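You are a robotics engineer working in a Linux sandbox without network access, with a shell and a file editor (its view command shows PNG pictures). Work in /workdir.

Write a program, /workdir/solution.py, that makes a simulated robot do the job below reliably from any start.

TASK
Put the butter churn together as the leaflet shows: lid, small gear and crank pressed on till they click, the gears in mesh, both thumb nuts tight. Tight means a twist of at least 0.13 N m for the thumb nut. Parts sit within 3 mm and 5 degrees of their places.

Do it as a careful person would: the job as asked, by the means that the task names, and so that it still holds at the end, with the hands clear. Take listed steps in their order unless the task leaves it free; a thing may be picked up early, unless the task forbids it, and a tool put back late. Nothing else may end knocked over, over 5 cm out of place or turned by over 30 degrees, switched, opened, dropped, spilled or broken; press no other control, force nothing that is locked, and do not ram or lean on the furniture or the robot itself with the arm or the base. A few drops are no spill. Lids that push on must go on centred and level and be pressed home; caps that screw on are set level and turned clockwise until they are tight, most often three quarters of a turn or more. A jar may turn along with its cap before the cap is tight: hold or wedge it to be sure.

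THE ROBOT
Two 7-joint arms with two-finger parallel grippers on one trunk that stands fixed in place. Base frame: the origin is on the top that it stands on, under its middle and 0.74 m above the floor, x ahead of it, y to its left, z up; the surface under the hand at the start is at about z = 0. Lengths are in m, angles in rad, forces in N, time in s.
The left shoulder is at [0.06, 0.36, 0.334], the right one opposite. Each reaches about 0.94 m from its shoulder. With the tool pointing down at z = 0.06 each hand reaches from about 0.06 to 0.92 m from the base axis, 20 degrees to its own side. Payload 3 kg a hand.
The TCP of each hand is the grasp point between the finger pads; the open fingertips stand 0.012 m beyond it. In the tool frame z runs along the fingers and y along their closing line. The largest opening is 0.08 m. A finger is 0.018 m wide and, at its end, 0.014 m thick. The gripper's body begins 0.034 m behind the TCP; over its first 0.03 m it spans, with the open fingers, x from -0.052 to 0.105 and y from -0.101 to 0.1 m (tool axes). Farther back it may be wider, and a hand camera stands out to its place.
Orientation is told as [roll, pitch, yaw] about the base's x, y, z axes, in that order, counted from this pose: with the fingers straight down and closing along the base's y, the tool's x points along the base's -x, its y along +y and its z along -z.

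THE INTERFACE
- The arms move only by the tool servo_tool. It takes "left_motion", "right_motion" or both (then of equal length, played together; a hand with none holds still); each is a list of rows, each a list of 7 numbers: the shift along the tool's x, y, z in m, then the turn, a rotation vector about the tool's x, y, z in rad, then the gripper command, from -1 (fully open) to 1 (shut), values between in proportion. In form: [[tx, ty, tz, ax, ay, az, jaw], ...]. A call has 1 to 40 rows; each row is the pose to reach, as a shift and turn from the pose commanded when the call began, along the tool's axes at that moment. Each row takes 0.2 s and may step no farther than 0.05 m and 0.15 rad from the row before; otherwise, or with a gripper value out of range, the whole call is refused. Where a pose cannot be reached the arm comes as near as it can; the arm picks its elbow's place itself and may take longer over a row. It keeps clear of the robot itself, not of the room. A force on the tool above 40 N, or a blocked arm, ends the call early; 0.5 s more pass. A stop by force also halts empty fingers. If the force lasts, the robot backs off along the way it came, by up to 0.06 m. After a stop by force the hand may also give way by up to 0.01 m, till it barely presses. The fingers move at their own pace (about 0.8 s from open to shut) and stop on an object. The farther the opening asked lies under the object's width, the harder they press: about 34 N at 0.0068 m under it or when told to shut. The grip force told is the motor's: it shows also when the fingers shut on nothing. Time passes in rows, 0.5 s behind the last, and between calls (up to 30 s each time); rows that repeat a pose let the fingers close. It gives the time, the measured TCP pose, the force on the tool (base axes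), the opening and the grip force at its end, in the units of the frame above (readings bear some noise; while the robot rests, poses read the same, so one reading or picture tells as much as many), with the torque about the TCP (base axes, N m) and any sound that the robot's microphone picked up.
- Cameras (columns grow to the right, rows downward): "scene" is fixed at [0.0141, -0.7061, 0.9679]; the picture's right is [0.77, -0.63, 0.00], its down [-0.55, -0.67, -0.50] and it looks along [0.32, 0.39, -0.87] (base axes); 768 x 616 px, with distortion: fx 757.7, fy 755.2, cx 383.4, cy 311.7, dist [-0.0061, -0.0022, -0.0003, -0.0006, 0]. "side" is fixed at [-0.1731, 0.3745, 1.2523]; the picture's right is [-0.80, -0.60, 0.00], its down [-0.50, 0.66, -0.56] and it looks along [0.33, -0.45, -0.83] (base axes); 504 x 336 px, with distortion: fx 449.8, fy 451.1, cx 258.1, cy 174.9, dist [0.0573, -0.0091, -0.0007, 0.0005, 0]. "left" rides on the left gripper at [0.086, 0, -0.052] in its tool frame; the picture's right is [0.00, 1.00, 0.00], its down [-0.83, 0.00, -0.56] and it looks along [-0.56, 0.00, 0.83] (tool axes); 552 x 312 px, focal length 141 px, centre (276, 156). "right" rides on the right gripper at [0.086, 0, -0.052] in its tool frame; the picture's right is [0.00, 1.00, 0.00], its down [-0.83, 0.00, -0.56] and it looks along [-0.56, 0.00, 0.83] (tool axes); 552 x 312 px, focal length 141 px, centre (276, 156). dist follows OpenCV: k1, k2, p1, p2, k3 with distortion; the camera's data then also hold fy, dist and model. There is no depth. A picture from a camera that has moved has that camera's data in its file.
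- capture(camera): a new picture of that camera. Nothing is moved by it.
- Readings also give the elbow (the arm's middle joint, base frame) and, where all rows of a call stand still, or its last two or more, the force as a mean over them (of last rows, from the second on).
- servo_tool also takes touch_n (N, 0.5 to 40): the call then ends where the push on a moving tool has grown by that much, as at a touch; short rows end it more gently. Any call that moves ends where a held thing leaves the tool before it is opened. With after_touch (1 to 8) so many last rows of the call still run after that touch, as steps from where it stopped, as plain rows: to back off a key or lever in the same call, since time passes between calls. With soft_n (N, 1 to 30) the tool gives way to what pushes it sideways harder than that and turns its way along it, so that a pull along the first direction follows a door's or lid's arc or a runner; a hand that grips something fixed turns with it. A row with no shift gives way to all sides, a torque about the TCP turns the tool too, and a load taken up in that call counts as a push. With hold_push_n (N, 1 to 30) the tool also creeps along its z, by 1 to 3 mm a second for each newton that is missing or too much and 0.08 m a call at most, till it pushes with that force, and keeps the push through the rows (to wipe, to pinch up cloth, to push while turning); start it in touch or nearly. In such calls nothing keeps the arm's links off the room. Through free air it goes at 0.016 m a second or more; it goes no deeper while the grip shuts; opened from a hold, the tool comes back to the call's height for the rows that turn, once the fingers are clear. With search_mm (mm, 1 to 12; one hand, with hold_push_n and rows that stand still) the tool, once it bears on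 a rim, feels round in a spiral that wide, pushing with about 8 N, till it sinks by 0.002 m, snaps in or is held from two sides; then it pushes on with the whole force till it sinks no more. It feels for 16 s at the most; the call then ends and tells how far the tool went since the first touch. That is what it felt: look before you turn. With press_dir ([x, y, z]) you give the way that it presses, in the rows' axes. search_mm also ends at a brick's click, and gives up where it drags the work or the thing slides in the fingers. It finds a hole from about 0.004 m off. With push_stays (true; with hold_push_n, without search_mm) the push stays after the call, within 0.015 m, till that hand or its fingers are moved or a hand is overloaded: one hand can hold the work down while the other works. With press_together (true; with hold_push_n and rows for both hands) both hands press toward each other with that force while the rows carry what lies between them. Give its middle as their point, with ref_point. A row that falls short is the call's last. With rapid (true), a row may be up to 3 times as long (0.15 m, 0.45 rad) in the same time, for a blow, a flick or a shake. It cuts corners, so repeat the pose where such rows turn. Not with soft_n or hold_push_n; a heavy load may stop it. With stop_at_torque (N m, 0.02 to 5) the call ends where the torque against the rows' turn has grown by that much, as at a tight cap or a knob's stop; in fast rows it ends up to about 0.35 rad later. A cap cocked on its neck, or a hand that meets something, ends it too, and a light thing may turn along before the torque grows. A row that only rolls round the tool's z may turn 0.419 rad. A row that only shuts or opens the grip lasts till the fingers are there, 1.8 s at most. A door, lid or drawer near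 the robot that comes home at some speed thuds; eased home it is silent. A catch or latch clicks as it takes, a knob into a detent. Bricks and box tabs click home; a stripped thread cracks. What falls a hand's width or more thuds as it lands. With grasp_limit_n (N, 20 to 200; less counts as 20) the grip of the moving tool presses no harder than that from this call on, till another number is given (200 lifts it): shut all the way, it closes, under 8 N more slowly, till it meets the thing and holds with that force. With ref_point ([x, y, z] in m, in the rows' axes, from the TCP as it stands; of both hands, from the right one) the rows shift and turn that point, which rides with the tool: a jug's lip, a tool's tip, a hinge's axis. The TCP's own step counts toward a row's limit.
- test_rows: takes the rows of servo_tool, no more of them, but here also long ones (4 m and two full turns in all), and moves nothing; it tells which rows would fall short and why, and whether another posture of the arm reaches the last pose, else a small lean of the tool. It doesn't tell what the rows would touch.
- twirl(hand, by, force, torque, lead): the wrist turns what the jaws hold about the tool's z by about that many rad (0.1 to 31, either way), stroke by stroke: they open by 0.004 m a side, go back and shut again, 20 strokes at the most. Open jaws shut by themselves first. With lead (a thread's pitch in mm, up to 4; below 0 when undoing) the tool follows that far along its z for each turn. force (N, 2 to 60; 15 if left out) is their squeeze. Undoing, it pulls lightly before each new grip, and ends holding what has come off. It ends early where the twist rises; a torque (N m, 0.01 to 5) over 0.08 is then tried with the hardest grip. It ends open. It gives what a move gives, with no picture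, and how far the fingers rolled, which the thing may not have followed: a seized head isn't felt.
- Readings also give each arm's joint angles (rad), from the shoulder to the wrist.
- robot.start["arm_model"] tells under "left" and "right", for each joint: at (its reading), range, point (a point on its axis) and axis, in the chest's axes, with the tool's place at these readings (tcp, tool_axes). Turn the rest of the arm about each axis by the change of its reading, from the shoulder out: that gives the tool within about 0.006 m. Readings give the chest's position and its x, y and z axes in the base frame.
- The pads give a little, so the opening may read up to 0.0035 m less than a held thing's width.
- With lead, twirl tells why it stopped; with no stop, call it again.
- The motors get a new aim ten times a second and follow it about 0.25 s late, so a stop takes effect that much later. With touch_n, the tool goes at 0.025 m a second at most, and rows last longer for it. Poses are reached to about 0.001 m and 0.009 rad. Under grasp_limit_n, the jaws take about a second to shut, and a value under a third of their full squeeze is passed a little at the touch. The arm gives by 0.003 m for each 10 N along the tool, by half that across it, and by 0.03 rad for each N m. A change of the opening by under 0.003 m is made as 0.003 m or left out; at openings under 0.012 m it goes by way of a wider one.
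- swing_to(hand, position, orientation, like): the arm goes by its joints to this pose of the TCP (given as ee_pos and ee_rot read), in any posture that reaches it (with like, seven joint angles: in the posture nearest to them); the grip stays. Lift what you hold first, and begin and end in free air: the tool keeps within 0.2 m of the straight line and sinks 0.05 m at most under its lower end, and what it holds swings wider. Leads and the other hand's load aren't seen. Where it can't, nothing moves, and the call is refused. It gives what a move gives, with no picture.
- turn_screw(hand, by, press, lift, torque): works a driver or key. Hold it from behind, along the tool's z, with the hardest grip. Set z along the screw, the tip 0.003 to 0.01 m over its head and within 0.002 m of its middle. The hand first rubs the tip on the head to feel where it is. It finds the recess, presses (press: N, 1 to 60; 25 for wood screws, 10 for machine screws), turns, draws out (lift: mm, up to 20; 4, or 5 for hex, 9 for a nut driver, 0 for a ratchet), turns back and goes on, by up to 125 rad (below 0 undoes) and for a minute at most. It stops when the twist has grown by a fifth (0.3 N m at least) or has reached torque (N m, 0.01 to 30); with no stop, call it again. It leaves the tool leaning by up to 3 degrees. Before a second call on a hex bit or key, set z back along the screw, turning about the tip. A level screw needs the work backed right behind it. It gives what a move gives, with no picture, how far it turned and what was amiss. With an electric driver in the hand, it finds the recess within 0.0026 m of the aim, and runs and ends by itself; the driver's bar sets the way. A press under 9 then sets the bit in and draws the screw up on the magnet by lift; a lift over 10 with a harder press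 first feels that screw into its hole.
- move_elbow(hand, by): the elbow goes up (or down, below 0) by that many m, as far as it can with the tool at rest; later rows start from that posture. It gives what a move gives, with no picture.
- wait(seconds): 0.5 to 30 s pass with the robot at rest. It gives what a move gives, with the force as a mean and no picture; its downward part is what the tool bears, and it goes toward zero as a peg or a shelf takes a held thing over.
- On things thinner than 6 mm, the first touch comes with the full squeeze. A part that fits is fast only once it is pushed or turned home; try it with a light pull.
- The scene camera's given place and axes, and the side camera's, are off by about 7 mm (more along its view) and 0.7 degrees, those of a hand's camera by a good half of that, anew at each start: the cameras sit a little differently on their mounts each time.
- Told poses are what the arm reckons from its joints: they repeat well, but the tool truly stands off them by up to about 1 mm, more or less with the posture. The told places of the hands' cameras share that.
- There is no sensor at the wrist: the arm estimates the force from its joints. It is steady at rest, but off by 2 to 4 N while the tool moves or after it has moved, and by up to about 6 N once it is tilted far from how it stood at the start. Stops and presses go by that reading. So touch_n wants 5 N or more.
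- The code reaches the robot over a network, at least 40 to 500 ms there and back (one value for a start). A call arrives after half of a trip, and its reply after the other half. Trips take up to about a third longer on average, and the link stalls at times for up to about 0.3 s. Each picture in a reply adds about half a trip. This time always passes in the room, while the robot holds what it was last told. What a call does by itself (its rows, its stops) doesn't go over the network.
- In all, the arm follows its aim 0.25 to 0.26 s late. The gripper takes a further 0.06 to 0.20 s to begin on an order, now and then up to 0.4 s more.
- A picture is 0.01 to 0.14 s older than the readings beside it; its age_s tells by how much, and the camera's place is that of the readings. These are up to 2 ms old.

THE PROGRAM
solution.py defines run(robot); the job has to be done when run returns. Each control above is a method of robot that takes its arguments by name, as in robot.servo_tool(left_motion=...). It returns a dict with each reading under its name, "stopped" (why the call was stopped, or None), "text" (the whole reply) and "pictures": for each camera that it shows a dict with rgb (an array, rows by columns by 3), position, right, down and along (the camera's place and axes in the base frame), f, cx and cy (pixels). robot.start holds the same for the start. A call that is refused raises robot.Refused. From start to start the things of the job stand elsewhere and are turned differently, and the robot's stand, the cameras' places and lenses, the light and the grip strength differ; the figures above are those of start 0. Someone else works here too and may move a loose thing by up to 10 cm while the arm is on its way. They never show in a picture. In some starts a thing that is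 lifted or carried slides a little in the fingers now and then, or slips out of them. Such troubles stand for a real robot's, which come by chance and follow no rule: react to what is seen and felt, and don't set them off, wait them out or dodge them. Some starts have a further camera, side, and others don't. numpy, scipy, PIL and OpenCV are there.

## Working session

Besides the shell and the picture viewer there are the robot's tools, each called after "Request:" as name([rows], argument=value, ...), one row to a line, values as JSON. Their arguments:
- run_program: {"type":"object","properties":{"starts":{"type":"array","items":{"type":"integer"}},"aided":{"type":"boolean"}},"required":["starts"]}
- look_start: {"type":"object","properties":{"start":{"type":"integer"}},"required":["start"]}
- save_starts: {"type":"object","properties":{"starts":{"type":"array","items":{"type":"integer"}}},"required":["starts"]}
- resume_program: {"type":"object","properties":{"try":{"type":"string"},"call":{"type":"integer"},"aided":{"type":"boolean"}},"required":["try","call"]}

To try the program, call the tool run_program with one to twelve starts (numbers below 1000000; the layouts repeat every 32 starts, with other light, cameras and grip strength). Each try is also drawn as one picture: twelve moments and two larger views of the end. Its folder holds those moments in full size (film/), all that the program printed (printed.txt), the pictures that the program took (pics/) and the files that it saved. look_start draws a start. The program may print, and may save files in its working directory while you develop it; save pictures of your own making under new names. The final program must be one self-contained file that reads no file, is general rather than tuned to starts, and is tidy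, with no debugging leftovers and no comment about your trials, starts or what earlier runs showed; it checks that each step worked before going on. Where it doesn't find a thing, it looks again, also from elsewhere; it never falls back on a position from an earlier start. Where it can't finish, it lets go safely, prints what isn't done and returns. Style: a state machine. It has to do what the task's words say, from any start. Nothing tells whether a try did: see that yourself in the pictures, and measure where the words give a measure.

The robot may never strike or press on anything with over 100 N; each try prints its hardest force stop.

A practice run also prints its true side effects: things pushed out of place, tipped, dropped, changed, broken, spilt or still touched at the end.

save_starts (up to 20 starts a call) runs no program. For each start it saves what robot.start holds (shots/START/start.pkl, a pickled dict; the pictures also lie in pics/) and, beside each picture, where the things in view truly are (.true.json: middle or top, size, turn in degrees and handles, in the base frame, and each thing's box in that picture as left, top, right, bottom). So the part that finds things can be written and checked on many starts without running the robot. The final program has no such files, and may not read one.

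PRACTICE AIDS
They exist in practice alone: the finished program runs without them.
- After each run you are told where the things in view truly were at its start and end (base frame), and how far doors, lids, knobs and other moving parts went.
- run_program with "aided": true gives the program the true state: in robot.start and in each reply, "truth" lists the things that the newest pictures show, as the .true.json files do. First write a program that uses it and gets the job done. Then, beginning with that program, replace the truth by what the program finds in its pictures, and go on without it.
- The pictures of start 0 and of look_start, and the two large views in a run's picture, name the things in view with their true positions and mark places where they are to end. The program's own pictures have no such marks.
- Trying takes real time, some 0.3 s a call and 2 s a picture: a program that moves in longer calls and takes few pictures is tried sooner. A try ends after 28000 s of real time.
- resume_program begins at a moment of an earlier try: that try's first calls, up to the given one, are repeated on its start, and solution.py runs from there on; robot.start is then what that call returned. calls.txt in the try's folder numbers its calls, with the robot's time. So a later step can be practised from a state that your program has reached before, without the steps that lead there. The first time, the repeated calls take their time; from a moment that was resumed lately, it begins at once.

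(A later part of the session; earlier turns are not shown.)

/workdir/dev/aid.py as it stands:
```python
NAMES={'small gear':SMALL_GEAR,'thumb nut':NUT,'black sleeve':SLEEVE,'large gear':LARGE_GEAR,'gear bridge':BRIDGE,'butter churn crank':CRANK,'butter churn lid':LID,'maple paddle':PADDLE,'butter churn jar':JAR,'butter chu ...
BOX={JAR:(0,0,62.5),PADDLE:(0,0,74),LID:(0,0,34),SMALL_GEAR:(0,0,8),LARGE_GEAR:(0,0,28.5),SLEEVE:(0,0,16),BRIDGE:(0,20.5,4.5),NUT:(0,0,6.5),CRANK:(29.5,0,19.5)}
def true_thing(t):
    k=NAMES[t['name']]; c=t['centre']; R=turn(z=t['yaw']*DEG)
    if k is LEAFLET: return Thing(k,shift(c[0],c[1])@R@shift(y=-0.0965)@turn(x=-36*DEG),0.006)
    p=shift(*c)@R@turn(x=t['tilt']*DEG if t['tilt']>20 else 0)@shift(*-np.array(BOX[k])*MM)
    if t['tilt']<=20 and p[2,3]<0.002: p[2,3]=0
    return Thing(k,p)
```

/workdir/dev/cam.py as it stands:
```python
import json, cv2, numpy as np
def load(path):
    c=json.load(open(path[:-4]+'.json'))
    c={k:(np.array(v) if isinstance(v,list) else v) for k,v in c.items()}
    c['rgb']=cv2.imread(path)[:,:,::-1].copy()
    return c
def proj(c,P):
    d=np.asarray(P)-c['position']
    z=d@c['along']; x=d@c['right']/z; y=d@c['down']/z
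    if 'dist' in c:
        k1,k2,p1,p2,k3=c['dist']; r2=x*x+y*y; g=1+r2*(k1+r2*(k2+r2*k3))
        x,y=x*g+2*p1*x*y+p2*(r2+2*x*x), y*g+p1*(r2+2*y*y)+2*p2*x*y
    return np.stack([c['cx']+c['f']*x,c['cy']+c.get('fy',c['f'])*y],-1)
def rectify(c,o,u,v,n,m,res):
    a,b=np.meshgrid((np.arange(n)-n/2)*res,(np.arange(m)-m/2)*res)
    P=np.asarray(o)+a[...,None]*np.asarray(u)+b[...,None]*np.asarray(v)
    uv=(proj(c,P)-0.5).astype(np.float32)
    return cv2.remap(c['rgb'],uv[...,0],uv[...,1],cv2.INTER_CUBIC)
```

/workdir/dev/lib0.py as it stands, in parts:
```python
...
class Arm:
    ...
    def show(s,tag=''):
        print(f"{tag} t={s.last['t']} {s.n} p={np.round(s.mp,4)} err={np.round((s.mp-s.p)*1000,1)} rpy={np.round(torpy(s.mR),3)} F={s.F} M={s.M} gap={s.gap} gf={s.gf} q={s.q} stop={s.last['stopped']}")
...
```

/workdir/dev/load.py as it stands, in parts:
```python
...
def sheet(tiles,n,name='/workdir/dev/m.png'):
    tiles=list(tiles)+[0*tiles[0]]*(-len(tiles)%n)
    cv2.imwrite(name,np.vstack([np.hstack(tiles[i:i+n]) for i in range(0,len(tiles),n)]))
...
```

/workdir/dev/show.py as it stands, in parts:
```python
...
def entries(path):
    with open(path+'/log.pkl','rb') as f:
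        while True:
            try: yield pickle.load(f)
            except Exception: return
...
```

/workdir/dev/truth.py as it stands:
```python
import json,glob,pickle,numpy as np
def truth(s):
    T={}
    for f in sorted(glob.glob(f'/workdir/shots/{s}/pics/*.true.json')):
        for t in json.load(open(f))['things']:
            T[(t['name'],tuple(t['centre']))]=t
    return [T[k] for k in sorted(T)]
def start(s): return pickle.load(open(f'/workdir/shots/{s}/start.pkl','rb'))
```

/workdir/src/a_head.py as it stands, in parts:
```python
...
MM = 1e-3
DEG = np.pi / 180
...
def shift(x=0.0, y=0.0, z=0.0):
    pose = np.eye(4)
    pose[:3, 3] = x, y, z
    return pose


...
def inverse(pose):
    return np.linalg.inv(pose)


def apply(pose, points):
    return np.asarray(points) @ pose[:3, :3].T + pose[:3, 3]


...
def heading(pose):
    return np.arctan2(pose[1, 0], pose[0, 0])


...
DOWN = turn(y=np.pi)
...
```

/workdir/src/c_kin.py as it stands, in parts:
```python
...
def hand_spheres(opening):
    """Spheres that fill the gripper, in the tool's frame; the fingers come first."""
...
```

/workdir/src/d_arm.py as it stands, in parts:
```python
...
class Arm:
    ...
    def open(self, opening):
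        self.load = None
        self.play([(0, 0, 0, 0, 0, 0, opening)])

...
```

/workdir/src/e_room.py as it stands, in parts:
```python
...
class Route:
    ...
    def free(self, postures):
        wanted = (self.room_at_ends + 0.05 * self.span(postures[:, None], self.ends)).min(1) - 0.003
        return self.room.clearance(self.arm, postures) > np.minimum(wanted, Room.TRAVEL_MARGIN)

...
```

```bash
cd /workdir && cat src/b_shapes.py | sed -n '170,367p'
```

```text
    def opening(self):
        """How wide the fingers open for it."""
        return self.width * MM + SPARE

    def line(self, pose):
        """The closing line on a part in that pose, or None if any will do."""
        if self.rough:
            return None
        if self.across:
            return pose[:3, :3] @ self.across
        return np.cross(pose[:3, 2], (0, 0, 1)) if abs(pose[2, 2]) < 0.9 else None


class Kind(Shape):
    """A part: its solids, its grips and how it may rest.

    Each tilt at rest is given in degrees, between the least and the most tilt from which it surely settles so.
    The symmetry is how often it looks the same in a full turn about its axis; zero stands for a round part.
    """

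    def __init__(self, name, solids, grips=(), tilts=((0, 0, 20),), symmetry=0, twist=0):
        super().__init__(*solids)
        self.name, self.grips, self.symmetry = name, grips, symmetry
        self.corners = np.vstack([solid.corners() for solid in solids])
        self.middle = (self.bounds.low + self.bounds.high) / 2
        self.size = length(self.bounds.high - self.bounds.low)
        self.basins = np.abs(tilts) * DEG
        rests = [turn(x=rest * DEG) @ turn(z=twist * DEG) for _, rest, _ in tilts]
        self.rests = [self.lowering(rest) @ rest for rest in rests]

    def lowering(self, pose):
        """The shift that brings it from that pose down to the table."""
        return shift(z=-apply(pose, self.corners)[:, 2].min())

    def settle(self, pose):
        """The pose in which it comes to rest when let go in that one, and whether that outcome is sure."""
        excess, rest = min((max(least - tilt(pose), tilt(pose) - most), rest) for least, rest, most in self.basins)
        tipping = turn(*unit(np.cross((0, 0, 1), pose[:3, 2])) * (rest - tilt(pose)))
        pose = about(apply(pose, self.middle), tipping) @ pose
        return self.lowering(pose) @ pose, excess < 0.5 * DEG

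    @cached_property
    def samples(self):
        """Points spread through its solids, by colour; the larger a solid looks, the more it has. A lid hides glass."""
        spread = (np.arange(1, 200)[:, None] * (0.8192, 0.671, 0.5497) + 0.5) % 1
        found = {}
        for solid in self.solids:
            size = np.sort(solid.high - solid.low)
            points = solid.low + spread * (solid.high - solid.low)
            count = int(min(np.sqrt(size[1] * size[2]), 0.15) / MM / 2)
            points = points[solid.distance(points) < -min(size[0] / 5, 2 * MM)][:count]
            if solid.colour:
                found[solid.colour] = np.vstack([found.get(solid.colour, points[:0]), points])
        return {colour: points for colour, points in found.items() if colour != "glass" or "pale" not in found}


def _at_posts(radius, bottom, top, colour=None, edges="t"):
    return [Round(radius, bottom, top, colour, edges, x) for x in (-42, 42)]


AXIS = (0, 0, 1)
LEAFLET_HEIGHT = 0.265
LEAFLET = Kind(
    "leaflet", [Block((-210, 210), (-3, 3), (0, 328), "pale"), Block((-210, 210), (0, 70), (60, 290))],
    tilts=[(-36, -36, -36)], symmetry=1)
JAR = Kind("jar", [Round(58, 0, 125, "glass"), Round(54, 8, 125, "glass", "t")])
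PADDLE = Kind(
    "paddle",
    [Block((-51.5, 51.5), (-3, 3), (0, 62), "wood"), Block((-3, 3), (-51.5, 51.5), (0, 62), "wood"),
     Round(4, 62, 147.5, "steel", "st")],
    [Grip((0, 0, 133), 8)],
    [(0, 0, 23), (80, 90, 95), (105, 112, 120)], symmetry=4, twist=45)
LID = Kind(
    "lid",
    [Round(60.8, 8, 12.5, "pale", "t"), Round(54, 0, 8, edges=""), Round(11.2, 12.5, 20, "brass", "b"),
     Round(11.9, 20, 24.9, "brass", "st"), Round(4.4, 20, 25, edges="t"), Round(7.9, 13, 24.6, "brass", y=36),
     Round(3, 25, 43, "steel", "st", y=36), *_at_posts(2.9, 13, 67.5, "steel", "st")],
    [Grip((0, 0, 21.7), 23)], symmetry=1)
SMALL_GEAR = Kind(
    "small gear",
    [Round(13, 0, 8, "brass", "b"), Round(7.7, 8, 16.2, "brass", "st"), Round(4, 0, 16.1, edges="bt")],
    [Grip((0, 0, 16), 15, fallen=False), Grip((0, 0, 4), 25.5, fits=False), Grip((0, 0, 8), 16, AXIS, fits=False)],
    [(0, 0, 50), (78, 90, 94), (116, 124, 140), (160, 180, 180)])
LARGE_GEAR = Kind(
    "large gear",
    [Round(24.5, 0, 8, "red"), Round(9, 8, 20, "red", "s"), Round(9, 20, 45.6, "steel"),
     Round(7.1, 45.6, 47.4, edges="t"), Round(4.9, 47.4, 56.3, "steel", "st")],
    [Grip((0, 0, 39), 17.5)],
    [(0, 0, 45), (95, 112.5, 125)])
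SLEEVE = Kind(
    "sleeve",
    [Round(7.7, 0, 31.9, "black"), Round(3.7, 0, 31.9, edges="bt")],
    [Grip((0, 0, 29), 15), Grip((0, 0, 16), 31.5, AXIS, fits=False)],
    [(0, 0, 15), (60, 90, 120)])
BRIDGE = Kind(
    "bridge",
    [Block((-54, 54), (-11, 11), (0, 9), "green"), Block((-16, 16), (11, 52), (0, 9), "green"),
     Round(12.3, 0, 9, edges="bt", y=36), Round(9.4, 0, 9, edges="bt", y=36),
     *_at_posts(6.1, 0, 9.1, edges="bt"), *_at_posts(3.1, 0, 9.1, edges="bt")],
    [Grip((0, 20.5, 8.7), 62.5, (0, 1, 0), fallen=False), Grip((0, 26, 8.7), 31.5, (1, 0, 0))],
    [(0, 0, 50), (87, 90, 93), (130, 180, 180)], symmetry=1)
del BRIDGE.rests[1:]  # It is sought lying flat, and only its rings tell which side is up.
BRIDGE_RINGS = MM * np.array([(x, y, 0) + radius * OUTWARDS
                              for x, y, radius in ((-42, 0, 5.3), (42, 0, 5.3), (0, 36, 11.3))])
NUT = Kind(
    "thumb nut",
    [Round(12.1, 3.7, 13, "brass"), Round(7, 0, 3.7, "brass", "bs"), Round(3, 0, 13, edges="bt")],
    [Grip((0, 0, 10.2), 24), Grip((0, 0, 6.5), 12.5, AXIS, fits=False)],
    [(0, 0, 50), (75, 90, 111), (135, 180, 180)])
CRANK = Kind(
    "crank",
    [Round(11.2, 20, 34, "wood", "s", 57.5), Round(6.5, 4, 39, "wood", "", 57.5), Round(9.9, 0, 15.7, "steel"),
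     Block((0, 64), (-7, 7), (0, 4), "steel")],
    [Grip((0, 0, 10.7), 20, (0, 1, 0)), Grip((57.5, 0, 28), 21, (1, 0, 0), fits=False)],
    [(66, 81, 96), (-66, -81, -96), (0, 0, 30)], symmetry=1)


@dataclass
class Step:
    """A step of the leaflet.

    The seat is the place of the part's foot in the churn's frame, and the entry its height where the part first meets
    the churn. A part that stops short of its seat by more than the slack is caught on something.
    """
    kind: Kind
    seat: tuple
    entry: float
    slack: float = 3.5
    clicks: bool = False
    thread: float = 0.0

    def pose(self):
        return shift(*np.array(self.seat) * MM)


STEPS = [Step(PADDLE, (0, 0, 8), 125),
         Step(LID, (0, 0, 117), 156, slack=6, clicks=True),
         Step(SMALL_GEAR, (0, 0, 143), 156, clicks=True),
         Step(LARGE_GEAR, (0, 36, 142), 161),
         Step(SLEEVE, (42, 0, 130), 185),
         Step(SLEEVE, (-42, 0, 130), 185),
         Step(BRIDGE, (0, 0, 162), 199),
         Step(NUT, (42, 0, 171), 185, slack=9.5, thread=6),
         Step(NUT, (-42, 0, 171), 185, slack=9.5, thread=6),
         Step(CRANK, (0, 36, 190), 199, clicks=True)]


def moved(solid, offset):
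    twin = copy(solid)
    twin.low, twin.high = solid.low + offset, solid.high + offset
    return twin


@cache
def churn_after(count):
    """The jar with that many parts on. Of the paddle, which may stand turned any way, it has the shaft alone."""
    solids = [moved(solid, step.pose()[:3, 3]) for step in STEPS[:count]
              for solid in (step.kind.solids[-1:] if step.kind is PADDLE else step.kind.solids)]
    return Kind("churn", [*solids[1:], *JAR.solids, *solids[:1]], symmetry=int(count > 1))


def kinds_after(count):
    """The things on the table once that many parts are on, the easiest to tell first."""
    order = [LEAFLET, PADDLE, LID, churn_after(count), LARGE_GEAR, BRIDGE, CRANK, SLEEVE, NUT, SMALL_GEAR]
    return sorted([LEAFLET, churn_after(count)] + [step.kind for step in STEPS[count:]], key=order.index)


@dataclass(eq=False)
class Thing:
    """A shape at a place, the room that the arms leave round it, and how often the eyes have revised how it rests."""
    kind: Shape
    pose: np.ndarray
    margin: float = 0.006
    revisions: int = 0

    @property
    def upright(self):
        return self.pose[2, 2] > 0.99

    @property
    def centre(self):
        return apply(self.pose, self.kind.middle)

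    def turned(self, angle, pivot=None):
        """Its pose after a turn on the table, about its centre or another point."""
        return about(self.centre if pivot is None else pivot, turn(z=angle)) @ self.pose

    def way_from(self, pose):
        """How far it has come from that pose, with any turn that shows."""
        axes = [0, 2] if self.kind.symmetry == 1 else [2]
        return length(self.centre - apply(pose, self.kind.middle)) + 0.03 * length((self.pose - pose)[:3, axes].T).max()

    def rim(self):
        """The points of its footprint that lie farthest out, all the way round."""
        footprint = apply(self.pose, self.kind.corners) * (1, 1, 0)
        return footprint[(footprint @ OUTWARDS.T).argmax(0)]
```

```bash
cd /workdir && export OMP_NUM_THREADS=1 && cat src/c_kin.py && cat dev/load.py && cat > dev/t48.py <<'E'
exec(open('/workdir/dev/load.py').read())
import show
np.set_printoptions(precision=1,suppress=True,linewidth=220)
for n,name,kw,r in show.entries('runs/035_start232'):
    if name=='note':
        if r[1]=='locate' and 190<n<232: print(n,r[2],r[4][:3,3]*1e3,np.degrees(heading(r[4])))
        continue
    if n in (227,228,229):
        if 'truth' in r: print(n,[(t['name'],np.array(t['centre'])*1e3,t['yaw']) for t in r['truth'] if t['name'] in('butter churn jar','gear bridge','thumb nut','butter churn lid')])
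        if n==228: print(r['text'])
E
timeout 200 python dev/t48.py
```

```text
# ---------------------------------------------------------------- the robot's body

def hand_spheres(opening):
    """Spheres that fill the gripper, in the tool's frame; the fingers come first."""
    half = opening / MM / 2
    fingers = [beads((-3, side * (half + y), z), (3, side * (half + y), z), radius, 2)
               for side in (-1, 1) for y, z, radius in ((7, 5, 7), (8, -5, 7), (14, -16, 9), (16, -27, 9))]
    body = [beads((x, -91, -44), (x, 91, -44), 10, 14) for x in (-9, 9)]
    body += [beads((0, -80, -62), (0, 80, -62), 23, 8), beads((0, -77, -82), (0, 77, -82), 27, 7),
             beads((-38, 0, -57), (-38, 0, -80), 19, 2), beads((92, 0, -65), (92, 0, -65), 21, 1),
             beads((40, 0, -98), (68, 0, -80), 12, 2), beads((0, -58, -125), (0, 58, -125), 29, 2),
             beads((0, 0, -135), (0, 0, -250), 47, 4)]
    return np.vstack(fingers + body) * MM


FINGER_SPHERES = 16
PAD_MIDDLE = 4.8 * MM
HAND_CAMERA = np.array([86, 0, -52]) * MM
POLE = np.vstack([beads((4, 0, 90), (-150, 0, 620), 19, 30), beads((-130, 0, 670), (-110, 0, 820), 80, 3)]) * MM
MAST = Shape(Round(52, 0, 35), Block((-35, 35), (-35, 35), (0, 82)), Block((-120, 72), (-28, 28), (90, 112)),
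             Balls(POLE))
PEDESTAL = Shape(Round(82, 0, 90), Round(62, 90, 400), Block((-155, 0), (-97, 97), (0, 60)), Round(70, 0, 120, x=-45))


class Chain:
    """Forward and inverse kinematics of one arm, for many postures at once. The two arms are mirror images."""

    SHOULDER_SPHERES = 5
    NEAR_SPHERES = 15

    def __init__(self, model, chest):
        self.rest = np.array(model["at"])
        self.axes = unit(np.array(model["axis"]))
        self.points = np.array(model["point"]) + chest
        self.low, self.high = np.array(model["range"]).T
        self.tcp = shift(*(np.array(model["tcp"]) + chest))
        self.tcp[:3, :3] = Rotation.from_matrix(np.array(model["tool_axes"]).T).as_matrix()
        self.foot = shift(*self.points[0, :2])
        self.sense = np.sign(self.axes[0, 2])
        shoulder, upper, elbow, wrist, flange = self.points[[1, 2, 3, 4, 6]]
        forearm = self.axes[4] * ((wrist - elbow) @ self.axes[4])
        knuckle = (flange + wrist - self.axes[6] * ((flange - wrist) @ self.axes[6])) / 2
        inwards = self.axes[[1, 3, 5]] * self.sense
        hip = shoulder - 0.035 * inwards[0] - (0, 0, 0.08)
        bulge = 0.75 * shoulder + 0.25 * upper + 0.035 * inwards[0]
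        rows = [(0, beads(hip, hip, 0.06, 1)), (1, beads(bulge, bulge, 0.06, 1)),
                (1, beads(shoulder - 0.07 * inwards[0], shoulder + 0.07 * inwards[0], 0.062, 3)),
                (1, beads(0.7 * shoulder + 0.3 * upper, 0.2 * shoulder + 0.8 * upper, 0.062, 4)),
                (2, beads(elbow - 0.06 * inwards[1], elbow + 0.06 * inwards[1], 0.06, 3)),
                (3, beads(wrist - 0.8 * forearm, wrist - 0.55 * forearm, 0.062, 3)),
                (4, beads(wrist - 0.45 * forearm + 0.05 * inwards[2],
                          wrist - 0.14 * forearm + 0.085 * inwards[2], 0.047, 3)),
                (4, beads(wrist + 0.09 * inwards[2], wrist + 0.005 * inwards[2], 0.056, 3)),
                (5, beads(knuckle, knuckle, 0.05, 1))]
        self.link_of = np.concatenate([[link] * len(spheres) for link, spheres in rows])
        self.link_spheres = np.vstack([spheres for _, spheres in rows])

    def links(self, postures):
        """How each link has moved from its place in the model: postures x 7 x 4 x 4."""
        angles = np.atleast_2d(postures) - self.rest
        steps = np.tile(np.eye(4), angles.shape + (1, 1))
        turns = Rotation.from_rotvec((angles[..., None] * self.axes).reshape(-1, 3)).as_matrix()
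        steps[..., :3, :3] = turns.reshape(-1, 7, 3, 3)
        steps[..., :3, 3] = self.points - np.einsum("nkij,kj->nki", steps[..., :3, :3], self.points)
        for k in range(1, 7):
            steps[:, k] = steps[:, k - 1] @ steps[:, k]
        return steps

    def tool(self, postures):
        return self.links(postures)[:, 6] @ self.tcp

    def spheres(self, postures, carried):
        """Centres and radii of the links' spheres, then of those carried in the tool's frame."""
        rest = np.vstack([self.link_spheres[:, :3], apply(self.tcp, carried[:, :3])])
        moves = self.links(postures)[:, np.r_[self.link_of, [6] * len(carried)]]
        centres = np.einsum("nkij,kj->nki", moves[..., :3, :3], rest) + moves[..., :3, 3]
        return centres, np.r_[self.link_spheres[:, 3], carried[:, 3]]

    def guess(self, targets, swivel):
        """Elbow-up postures that point the arm at the targets."""
        flange = targets[:, :3, 3] - 0.2 * targets[:, :3, 2] - self.foot[:3, 3]
        bearing = np.arctan2(flange[:, 1], flange[:, 0])
        far = np.clip((np.hypot(flange[:, 0], flange[:, 1]) - 0.3) / 0.45, 0, 1)
        roll = wrap(np.arctan2(-targets[:, 0, 1], targets[:, 1, 1]) - bearing)
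        zero = np.zeros(len(targets))
        return np.stack([self.sense * bearing - swivel, far - 0.2, zero + swivel, 2.8 - 1.7 * far, zero,
                         0.6 + 0.4 * far, -self.sense * roll], axis=1)

    def solve(self, targets, postures):
        """Postures near the given ones, with the same third joint, that reach the targets; and which do."""
        postures = np.array(np.broadcast_to(postures, (len(targets), 7)))
        free = [0, 1, 3, 4, 5, 6]
        for _ in range(14):
            links = self.links(postures)
            tool = links[:, 6] @ self.tcp
            error = np.c_[targets[:, :3, 3] - tool[:, :3, 3],
                          0.25 * rotvec(targets[:, :3, :3] @ tool[:, :3, :3].transpose(0, 2, 1))]
            if np.abs(error).max() < 1e-4:
                break
            axes = np.einsum("nkij,kj->nki", links[..., :3, :3], self.axes)
            points = np.einsum("nkij,kj->nki", links[..., :3, :3], self.points) + links[..., :3, 3]
            jacobian = np.concatenate([np.cross(axes, tool[:, None, :3, 3] - points), 0.25 * axes], 2)[:, free]
            step = np.linalg.solve(jacobian @ jacobian.transpose(0, 2, 1) + 3e-4 * np.eye(6),
                                   jacobian @ error[..., None])[..., 0]
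            postures[:, free] += step / np.maximum(1, np.abs(step).max(1, keepdims=True) / 0.6)
            postures[:, :6] = np.clip(postures[:, :6], self.low[:6], self.high[:6])
        middle = (self.low[6] + self.high[6]) / 2
        postures[:, 6] = middle + wrap(postures[:, 6] - middle)
        return postures, length(error) < 1e-3

    def all_round(self, distances, heights, rolls):
        """Easy postures all round the shoulder, with the fingers down."""
        x, y = self.foot[:2, 3]
        poses = np.array([pointing(x + r * np.cos(a), y + r * np.sin(a), z, a + roll)
                          for a, r, z, roll in grid(ROUND, distances, heights, rolls)])
        postures, good = self.solve(poses, self.guess(poses, 0.0))
        return postures[good & (self.slack(postures) > 0.2)]

    def slack(self, postures):
        """How far the joint nearest to its end is from it."""
        return np.minimum(postures - self.low, self.high - postures).min(-1)


import os,sys,glob,time,pickle; sys.path.insert(0,'/workdir/dev')
for f in sorted(glob.glob('/workdir/src/[a-i]_*.py')): exec(compile(open(f).read(),f,'exec'))
exec(open('/workdir/dev/aid.py').read())
from truth import truth,start
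from cam import proj
np.set_printoptions(precision=3,suppress=True,linewidth=200)
class Fake:
    def __init__(s,k): s.start=start(k)
def sheet(tiles,n,name='/workdir/dev/m.png'):
    tiles=list(tiles)+[0*tiles[0]]*(-len(tiles)%n)
    cv2.imwrite(name,np.vstack([np.hstack(tiles[i:i+n]) for i in range(0,len(tiles),n)]))
exec(open('/workdir/dev/runlog.py').read())
def DEBUG(*w): pass
206 bridge [ 140.1 -195.6    0. ] -75.42720005306843
208 bridge [ 140.  -194.6    0. ] -75.47598929895479
215 churn [ 412.9 -143.9    0. ] -58.279101168849486
217 churn [ 412.7 -144.     0. ] -58.91733632430984
227 [('butter churn jar', array([ 412., -144.,   63.]), -16.0), ('gear bridge', array([ 430., -134.,  167.]), -58.0), ('butter churn lid', array([ 412., -144.,  151.]), -59.0), ('thumb nut', array([ 437., -252.,    7.]), 54.0), ('thumb nut', array([ 340., -553.,    7.]), -159.0)]
227 thumb nut [ 437.3 -251.8    0. ] 0.0
228 [('butter churn jar', array([ 412., -144.,   63.]), -16.0), ('gear bridge', array([ 430., -134.,  166.]), -59.0), ('butter churn lid', array([ 412., -144.,  151.]), -59.0), ('thumb nut', array([ 437., -252.,    7.]), 54.0), ('thumb nut', array([ 340., -553.,    7.]), -159.0)]
t: 392.2
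left_ee_pos: [0.4367, -0.2526, 0.0838]
left_ee_rot: [0.0, -0.008, 2.356]
left_wrist_force: [0.5, -2.9, 1.4]
left_moment: [0.27, 0.07, 0.16]
left_finger_gap: 0.0362
left_grip_force: 0.1
left_joint angles: [1.012, 0.84, 0.009, 1.454, -0.007, 0.855, -2.904]
left_elbow: [0.2132, 0.1141, 0.484]
right_ee_pos: [0.0598, -0.9, 0.6197]
right_ee_rot: [0.002, 0.002, -1.574]
right_wrist_force: [0.6, 0.5, 2.2]
right_moment: [-0.01, 0.13, 0.02]
right_finger_gap: 0.0278
right_grip_force: 0.2
right_joint angles: [-1.485, 0.072, -0.094, 1.225, 0.009, 1.847, -0.002]
right_elbow: [0.061, -0.465, 0.6429]
left joints allow a turn about the tool's z of: [1.047, -5.411]
chest position: [0.0001, 0.0, 0.3341]
chest axes: [[1.0, 0.0, 0.0], [0.0, 1.0, 0.0], [0.0, 0.0, 1.0]]
stops so far: 1, the hardest at 40 N
stopped in row 5 (left hand): the force on the tool passed its limit at 40 N (the readings are from after the stop); the commanded pose is now the measured one
229 [('butter churn jar', array([ 412., -144.,   63.]), -16.0), ('gear bridge', array([ 430., -134.,  166.]), -59.0), ('butter churn lid', array([ 412., -144.,  151.]), -59.0), ('thumb nut', array([ 437., -252.,    7.]), 54.0), ('thumb nut', array([ 340., -553.,    7.]), -159.0)]
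```

```bash
cd /workdir && export OMP_NUM_THREADS=1 && cat > dev/t49.py <<'E'
exec(open('/workdir/dev/load.py').read())
import show
pts=[]
ring=np.c_[np.cos(np.arange(120)*3*DEG),np.sin(np.arange(120)*3*DEG),np.zeros(120)]
for path in sorted(glob.glob('runs/0[23]*_start*')):
    if not os.path.exists(path+'/log.pkl'): continue
    T=None
    for n,name,kw,r in show.entries(path):
        if name=='note' or not isinstance(r,dict) or name=='wait': continue
        T=r.get('truth') or T
        if name=='capture' or not T: continue
        s='left' if 'left_motion' in kw or kw.get('hand')=='left' else 'right'
        P=shift(*r[s+'_ee_pos']); P[:3,:3]=Rotation.from_euler('xyz',r[s+'_ee_rot']).as_matrix()@DOWN[:3,:3]
        if P[2,3]>0.1 or not r.get('truth'): continue
        jar=[t for t in T if t['name']=='butter churn jar']; lid=[t for t in T if t['name']=='butter churn lid']
        if not jar: continue
        c=np.array(jar[0]['centre'])*(1,1,0); on=lid and lid[0]['centre'][2]>0.14
        W=[c+0.058*ring+(0,0,z) for z in np.arange(0.02,0.125,0.01)]+([c+0.0608*ring+(0,0,0.128)] if on else [c+0.058*ring+(0,0,0.125)])
        q=apply(inverse(P),np.vstack(W))/MM
        q=q[(np.abs(q[:,0])<125)&(np.abs(q[:,1])<125)&(q[:,2]<-30)]
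        if len(q): pts.append((path[5:],n,bool(r['stopped'] and 'limit' in r['stopped']),q))
pickle.dump(pts,open('dev/free.pkl','wb')); print(len(pts))
E
timeout 560 python dev/t49.py && cat > dev/t50.py <<'E'
exec(open('/workdir/dev/load.py').read())
pts=pickle.load(open('dev/free.pkl','rb')); tiles=[]; S=hand_spheres(0.08)/MM
for lo,hi in((-50,-36),(-65,-50),(-85,-65),(-120,-85)):
    im=np.full((520,520,3),255,np.uint8); px=lambda p:(int(260+2*p[0]),int(260+2*p[1]))
    for c in S:
        d=max(lo-c[2],c[2]-hi,0)
        if d<c[3]: cv2.circle(im,px(c),int(2*np.sqrt(c[3]**2-d*d)),(200,200,200),-1)
    for bad in(False,True):
        for path,n,stop,q in pts:
            if stop==bad:
                for p in q[(q[:,2]>lo)&(q[:,2]<=hi)]: cv2.circle(im,px(p),1,(0,0,255) if stop else (0,120,0),-1)
    cv2.putText(im,f'{lo}..{hi}',(4,16),0,0.6,(255,0,0),2); tiles.append(im)
sheet(tiles,2)
E
timeout 200 python dev/t50.py
```

```text
918
```

View /workdir/dev/m.png

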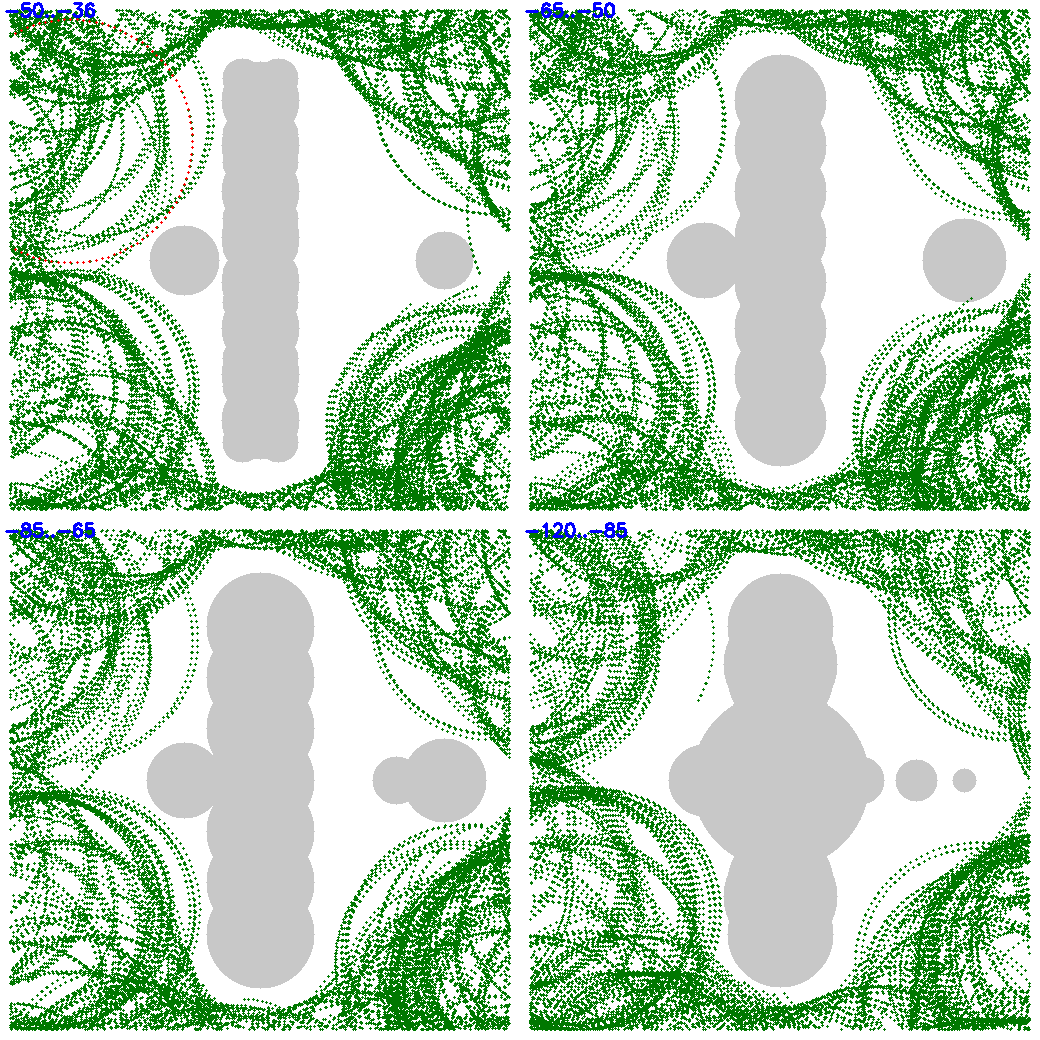

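```bash
cd /workdir && export OMP_NUM_THREADS=1 && timeout 200 python dev/show.py runs/035_start229 "take,hold,locate" 665 980 | cut -c1-900; cat > dev/t51.py <<'E'
import sys,glob,numpy as np
sys.path.insert(0,'/workdir/dev')
from show import entries
np.set_printoptions(precision=0,suppress=True,linewidth=220)
path,lo,hi,part=sys.argv[1],int(sys.argv[2]),int(sys.argv[3]),sys.argv[4]
for n,name,kw,r in entries(path):
    if name in('note','capture','wait') or not lo<=n<=hi: continue
    s='left' if 'left_motion' in kw or kw.get('hand')=='left' else 'right'
    t=[t for t in r.get('truth') or [] if part in t['name']]
    if t and r[s+'_grip_force']>5: print(n,name[:5],np.array(r[s+'_ee_pos'])*1e3,np.degrees(r[s+'_ee_rot']),'gap %.1f'%(r[s+'_finger_gap']*1e3),round(r[s+'_grip_force']),'part',np.array(t[0]['centre'])*1e3,t[0]['yaw'],t[0].get('tilt'))
E
timeout 100 python dev/t51.py runs/035_start229 665 980 crank
```

```text
 locate crank [(0.78, 1.01), (0.68, 1.05)] [ 266.1 -205.9    9.8] 81;
 <PLAN9 c665 t1146> <PICK c665 t1146> locate crank [(0.85, 1.06), (0.73, 1.07)] [ 264.9 -207.     9.8] 81; locate crank [(0.87, 1.12), (0.66, 1.13)] [ 268.9 -208.     9.8] 81; locate crank [(1.01, 1.23), (0.9, 1.23)] [ 269.1 -207.8    9.8] 81; take 19.4 [-19.6  57.7  25.8];
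 <RECOVER c676 t1164>
 <SURVEY c679 t1168>
 <PLAN9 c725 t1250> <PICK c725 t1250> locate crank [(0.81, 1.36), (0.46, 1.2)] [ 260.4 -207.8    9.8] 81; locate crank [(1.45, 1.47), (0.31, 0.76)] [ 259.3 -208.2    9.8] 81; take 20.4 [ 13.7 -57.4  30.6]; <STAGE c736 t1283> hold 1.31 1.37 [-0.   0.4  0. ] [-2.9  0.4  3.5] [ 0. -1. -2.]; hold 1.03 1.1 [-1.3 -0.7  0. ] [-1.6 -0.4  1.7] [ 0.  9. -0.];
 <PLAN9 c745 t1301> <PICK c745 t1301> locate crank [(0.83, 1.38)] [ 145.7 -164.7    0. ] 0; locate crank [(1.08, 1.23), (-0.19, 0.53)] [ 145.6 -163.3    0. ] 0; take 20.9 [ 0.  -0.  15.1]; <AIM c756 t1316>
 <RECOVER c757 t1318>
 <SURVEY c760 t1322>
 <PLAN9 c798 t1387> <PICK c798 t1387> locate crank [(0.89, 1.48), (0.55, 1.33)] [272.9 -94.2   9.8] 81; locate crank [(1.67, 1.67), (0.75, 1.22)] [272.9 -94.1   9.8] 81; take 20.5 [13.1 57.5 30.6];
 <RECOVER c808 t1419>
 <SURVEY c811 t1423>
 <PLAN9 c851 t1492> <PICK c851 t1492> locate crank [(0.96, 1.16), (0.85, 1.17)] [ 273.3 -101.5    9.8] 81; locate crank [(0.96, 1.05), (-0.07, 0.36)] [ 271.8 -101.8    9.8] 81; locate crank [(1.0, 1.11), (0.02, 0.57)] [ 271.8 -102.4    9.8] 81; take 20.2 [-19.4 -57.4  25.7]; <STAGE c863 t1527> hold 1.25 1.24 [2.3 1.2 0. ] [-1.1 -0.   2.5] [ 0. -2. -0.];
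 <RECOVER c865 t1533>
 <SURVEY c868 t1536>
 <PLAN9 c910 t1612> <PICK c910 t1612> locate crank [(1.24, 1.44), (0.86, 1.33)] [ 124.  -149.9    9.8] 81; locate crank [(1.23, 1.08), (1.11, 1.08)] [ 123.6 -149.2    9.8] 81; take 20.6 [ 28.3 -57.4   6.4]; <STAGE c920 t1643> hold 1.01 1.23 [1.9 0.2 0. ] [ 1.6  0.3 -3.2] [ 0. -8. -1.]; hold 1.06 1.08 [0.3 0.6 0. ] [ 0.3  0.7 -0.6] [ 0. -2.  0.];
 <PLAN9 c928 t1656> <PICK c928 t1656> locate crank [(0.86, 1.11), (0.3, 0.66)] [ 132.6 -167.8    9.8] 81; locate crank [(1.0, 1.09), (0.87, 1.09)] [ 133.2 -168.2    9.8] 81; take 20.6 [-27.9  57.5   9.8]; <STAGE c940 t1676> hold 1.32 1.31 [ 1. -0.  0.] [0.1 0.2 0.2] [0. 1. 4.]; hold 1.38 1.51 [2.4 1.2 0. ] [-1.4  1.1 -1. ] [ 0.  7. -1.];
 <PLAN9 c951 t1697> <PICK c951 t1697> locate crank [(0.56, 1.01), (0.48, 1.04)] [ 168.8 -159.5    0. ] 0;
 <PLAN9 c956 t1704> <PICK c956 t1704> locate crank [(0.57, 1.06)] [ 169.6 -159.3    0. ] 0; locate crank [(1.0, 1.25)] [ 168.6 -158.4    0. ] 0; take 20.9 [ 0.5 -0.  16.1]; <AIM c965 t1718> hold 1.05 1.12 [-1.5 -0.1  0. ] [-0.4 -0.  -0.7] [0. 3. 1.]; locate churn [(1.12, 1.0), (0.99, 0.99)] [411.3  61.3   0. ] 0; hold 1.03 1.1 [0.4 0.2 0. ] [ 2.   0.4 -1.1] [0. 3. 0.]; locate churn [(1.15, 1.03), (1.01, 1.03)] [410.8  61.3   0. ] 0; <SEAT c971 t1728> <PRESS c972 t1731> <CHECK c973 t1735>
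 <PLAN10 c977 t1738> <FINISH c977 t1738>
675 servo [ 332. -223.   23.] [ -0. -30. 104.] gap 19.4 32 part [ 299. -213.   12.] 24.0 81
676 servo [ 332. -223.  102.] [ -0. -30. 104.] gap 0.0 25 part [ 294. -208.   12.] 36.0 81
735 servo [ 324. -200.   22.] [  0.  45. -54.] gap 20.4 32 part [ 295. -207.   12.] 37.0 81
736 servo [ 325. -201.  263.] [  0.  45. -54.] gap 20.4 32 part [ 296. -208.  253.] 37.0 81
738 swing [ 370. -176.  480.] [  0.   0. -50.] gap 20.4 32 part [ 348. -194.  465.] 39.0 36
739 swing [ 180. -210.  250.] [   0.  -36. -150.] gap 20.4 32 part [ 159. -190.  237.] -63.0 2
740 servo [ 180. -210.  250.] [   0.  -36. -150.] gap 20.4 32 part [ 159. -190.  237.] -63.0 2
742 servo [ 180. -210.   58.] [   0.  -36. -150.] gap 20.4 32 part [ 160. -190.   45.] -63.0 2
743 servo [ 180. -211.   33.] [   0.  -36. -150.] gap 20.4 32 part [ 159. -190.   21.] -63.0 2
755 servo [ 146. -163.   15.] [  0.  -0. 117.] gap 20.9 32 part [ 159. -190.   20.] -64.0 0
756 servo [ 145. -163.  151.] [ -0.  -0. 117.] gap 20.9 32 part [ 159. -190.  155.] -64.0 0
757 swing [ 241. -114.  192.] [  1.   0. 127.] gap 0.0 22 part [ 228. -168.   42.] -10.0 70
807 servo [ 255. -157.   22.] [  0.  45. -44.] gap 20.5 32 part [ 267. -129.   12.] -135.0 81
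808 servo [ 255. -157.  148.] [  0.  45. -44.] gap 0.0 25 part [ 274. -138.   12.] -125.0 81
862 servo [ 272. -168.   22.] [ -0. -30. 153.] gap 20.2 32 part [ 272. -135.   12.] -120.0 81
863 servo [ 273. -166.  264.] [  0. -30. 153.] gap 20.0 32 part [ 272. -134.  254.] -119.0 81
865 swing [181. -82. 250.] [  0.  50. -32.] gap 0.0 25 part [ 143. -186.   15.] -20.0 112
919 servo [ 171. -192.   19.] [  -0.   -7. -107.] gap 20.6 32 part [ 147. -176.   12.] -18.0 82
920 servo [ 170. -191.  195.] [  -0.   -7. -107.] gap 20.6 32 part [ 146. -176.  188.] -18.0 82
922 swing [ 188. -200.  152.] [  0.  -1. -90.] gap 20.6 32 part [ 160. -191.  146.] -1.0 88
923 servo [ 188. -200.  152.] [  0.  -1. -90.] gap 20.6 32 part [ 160. -191.  145.] -1.0 88
925 servo [ 188. -200.   42.] [  0.  -1. -90.] gap 20.6 32 part [ 160. -191.   36.] -1.0 88
926 servo [ 187. -200.   18.] [  0.  -1. -90.] gap 20.6 32 part [ 160. -191.   12.] -1.0 88
939 servo [ 188. -202.   20.] [ 0.  0. 84.] gap 20.6 32 part [ 161. -188.   12.] -4.0 81
940 servo [ 187. -202.  155.] [ 0.  0. 84.] gap 20.6 32 part [ 161. -188.  147.] -4.0 81
942 swing [ 294. -172.  121.] [  2.   3. 101.] gap 20.6 32 part [ 264. -167.  114.] 13.0 78
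943 servo [ 266. -170.  133.] [  -7.  -17. -166.] gap 20.6 32 part [ 259. -200.  126.] 105.0 98
944 servo [ 214. -189.  174.] [-38.   8. -83.] gap 20.6 32 part [ 232. -194.  149.] -166.0 73
945 servo [ 162. -218.  250.] [-0. 61. -0.] gap 20.6 32 part [ 161. -190.  237.] -92.0 20
946 servo [ 162. -217.  250.] [ 0. 61.  1.] gap 20.6 32 part [ 160. -189.  236.] -92.0 20
948 servo [ 162. -216.   61.] [ 0. 61.  0.] gap 20.6 32 part [ 160. -188.   48.] -92.0 20
949 servo [ 162. -217.   36.] [ 1. 61.  1.] gap 20.6 32 part [ 160. -189.   23.] -92.0 20
964 servo [ 169. -159.   16.] [  0.  -0. -90.] gap 20.9 32 part [ 169. -189.   20.] -91.0 0
965 servo [ 168. -158.  255.] [  0.   0. -90.] gap 20.9 32 part [ 168. -188.  258.] -91.0 0
966 swing [377.  52. 261.] [  0.   0. -46.] gap 20.9 32 part [398.  31. 264.] -47.0 0
967 servo [376.  52. 260.] [  0.  -0. -46.] gap 20.9 32 part [397.  30. 264.] -46.0 0
969 servo [375.  54. 231.] [  0.   0. -46.] gap 20.9 32 part [396.  32. 235.] -46.0 0
971 servo [375.  54. 221.] [  0.   0. -46.] gap 20.9 32 part [396.  32. 224.] -46.0 0
972 servo [375.  53. 206.] [  0.   0. -46.] gap 20.9 32 part [396.  32. 210.] -46.0 0
973 servo [375.  54. 204.] [  0.  -1. -46.] gap 20.9 32 part [395.  32. 209.] -46.0 0
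```

```bash
cd /workdir && export OMP_NUM_THREADS=1 && timeout 100 python dev/show.py runs/035_start243 "take,hold,locate,seat,track,height,aim" 285 345 | cut -c1-1100; timeout 100 python dev/t51.py runs/035_start243 295 330 sleeve; echo; timeout 100 python dev/show.py runs/035_start227 "take,locate,gearlike,polish" 548 562 | cut -c1-1200; echo; timeout 100 python dev/show.py runs/034_start224 "take,locate,gearlike,polish" 416 430 | cut -c1-1200; cat > dev/t52.py <<'E'
import sys,numpy as np
sys.path.insert(0,'/workdir/dev')
from show import entries
np.set_printoptions(precision=0,suppress=True,linewidth=220)
path,lo,hi,part=sys.argv[1],int(sys.argv[2]),int(sys.argv[3]),sys.argv[4]; old=None
for n,name,kw,r in entries(path):
    if name=='note' or not lo<=n<=hi: continue
    t=str([((np.array(t['centre'])*1e3).round().astype(int).tolist(),t['yaw'],t.get('tilt')) for t in r.get('truth') or [] if part in t['name']])
    if t!=old: print(n,name[:5],t); old=t
E
timeout 100 python dev/t52.py runs/035_start227 548 562 nut; timeout 100 python dev/t52.py runs/034_start224 416 430 nut; timeout 100 python dev/t52.py runs/035_start243 298 330 sleeve
```

```text
 locate sleeve [(1.12, 1.24), (0.48, 0.89)] [145.3 157.3   0. ] 0; take 15.1 [ 0.4 -0.1 33.6]; <AIM c290 t584> hold 1.17 1.19 [ 0.5 -0.2  0. ] [-1.  -0.1  1. ] [0. 0. 0.]; locate churn [(1.25, 1.13)] [414.4  16.5   0. ] 0; hold 1.26 1.29 [ 0.  -0.2  0. ] [-1.9 -0.2  1.3] [0. 0. 0.]; locate churn [(1.21, 1.09), (1.06, 1.09)] [414.9  16.5   0. ] 0; aim [ 0.4  0.7 -0.5]; <SEAT c297 t594> seat sleeve 52.9 0; hold 1.21 1.22 [-0.9  0.2  0. ] [-1.6  0.2  0.5] [0. 0. 0.]; seat sleeve -0.5 2; <CHECK c302 t621> track False [-0.2  0.1] -87.6;
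 <RECOVER c305 t623> <REGRIP c308 t628> locate churn [(0.46, 0.34), (1.11, 1.11)] [403.2  21.7   0. ] 0; track True [ 0.4 -0. ] -108.3; height 1.37 [-0.3 -0.2 -0.5]; take 14.6 [ 0.4 -0.1 33.7]; <SEAT c318 t642> seat sleeve -0.1 0; <CHECK c319 t643> track True [ 0.2 -0.6] -108.0; height 1.35 [-0.4 -0.1 -1. ];
 <PLAN6 c323 t647> <PICK c323 t647> locate bridge [(1.67, 1.55)] [ 202.3 -172.6    0. ] 0; locate bridge [(1.75, 1.63)] [ 203.1 -172.5    0. ] 0; take 31.5 [26.2  0.1 14.4]; <AIM c337 t676> hold 1.51 1.65 [-0.5 -0.3  0. ] [-1.1 -0.2  0.8] [ 0.  0. -0.]; locate churn [(1.32, 1.2), (1.2, 1.2)] [402.1  19.6   0. ] 0; hold 1.48 1.58 [ 0.3 -0.   0. ] [-0.2  0.   0.6] [ 0.  0. -0.]; locate churn [(1.26, 1.14), (1.14, 1.14)] [402.2  19.6   0. ] 0; aim [-0.2 -0.6  0.2]; <SEAT c344 t691> seat bridge 0.1 -1; <CHECK c345 t696>
295 servo [412.  58. 235.] [ 1. -1. 92.] gap 15.1 34 part [412.  57. 217.] -70.0 0
297 servo [413.  60. 224.] [ 0. -0. 92.] gap 15.1 34 part [412.  58. 207.] -70.0 0
298 servo [413.  60. 216.] [ 0. -0. 92.] gap 15.1 34 part [412.  58. 199.] -70.0 1
300 servo [416.  62. 163.] [-0. -0. 93.] gap 15.1 34 part [415.  60. 146.] -71.0 0
301 servo [416.  60. 163.] [-0. -0. 93.] gap 15.1 34 part [415.  59. 146.] -71.0 0
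302 servo [416.  60. 163.] [-0.  0. 93.] gap 15.1 34 part [415.  59. 146.] -71.0 0
318 servo [416.  62. 164.] [ 0. -0. 72.] gap 14.6 34 part [414.  59. 146.] -71.0 0
319 servo [416.  62. 164.] [ 0. -0. 72.] gap 14.6 34 part [414.  59. 146.] -71.0 0

 polish thumb nut [(0, 10.13), (180, 9.17), (90, 5.46), (90, 5.34)];
 <PLAN8 c551 t1037> <PICK c551 t1037> polish thumb nut [(180, 1.5), (90, 0.81), (90, 0.79), (90, 0.78)]; locate thumb nut [(1.8, 1.94), (1.5, 1.49)] [ 148.6 -182.1    0. ] 0; polish thumb nut [(180, 2.26), (90, 1.68), (90, 1.66), (90, 1.56)]; locate thumb nut [(2.75, 1.63), (2.26, 1.17)] [ 149.1 -181.2    0. ] 0; gearlike thumb nut -0.83; take 0.0 [-0.1  0.  15.3];
 <RECOVER c560 t1076>


 <PLAN7 c416 t770> <PICK c416 t770> polish thumb nut [(180, 1.37), (90, 0.69), (90, 0.68), (90, 0.67)]; locate thumb nut [(1.52, 1.67), (1.37, 1.39)] [ 539.5 -596.4    0. ] 0; polish thumb nut [(180, 2.23), (90, 1.66), (90, 1.66), (90, 1.65)]; locate thumb nut [(2.79, 1.68), (2.23, 1.19)] [ 537.6 -596.2    0. ] 0; gearlike thumb nut -0.81; take 0.0 [ 0.  -0.  15.1];
 <RECOVER c428 t794>
548 swing [([149, -182, 7], -96.0, 0), ([275, -154, 178], 80.0, 0)]
558 servo [([177, -107, 7], -93.0, 0), ([275, -154, 178], 80.0, 0)]
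559 servo [([182, -93, 7], -93.0, 0), ([275, -154, 178], 80.0, 0)]
416 servo [([529, -480, 7], 94.0, 0), ([539, -596, 7], 161.0, 0)]
424 servo [([529, -480, 7], 94.0, 0), ([536, -596, 7], 161.0, 0)]
425 captu [([529, -480, 7], 94.0, 0), ([520, -596, 7], 161.0, 0)]
426 servo [([529, -480, 7], 94.0, 0), ([449, -597, 7], 162.0, 0)]
298 servo [([412, 58, 199], -70.0, 1), ([416, -27, 146], -25.0, 0)]
300 servo [([415, 60, 146], -71.0, 0), ([389, -18, 146], -43.0, 0)]
301 servo [([415, 59, 146], -71.0, 0), ([389, -19, 146], -43.0, 0)]
318 servo [([414, 59, 146], -71.0, 0), ([389, -19, 146], -43.0, 0)]
```

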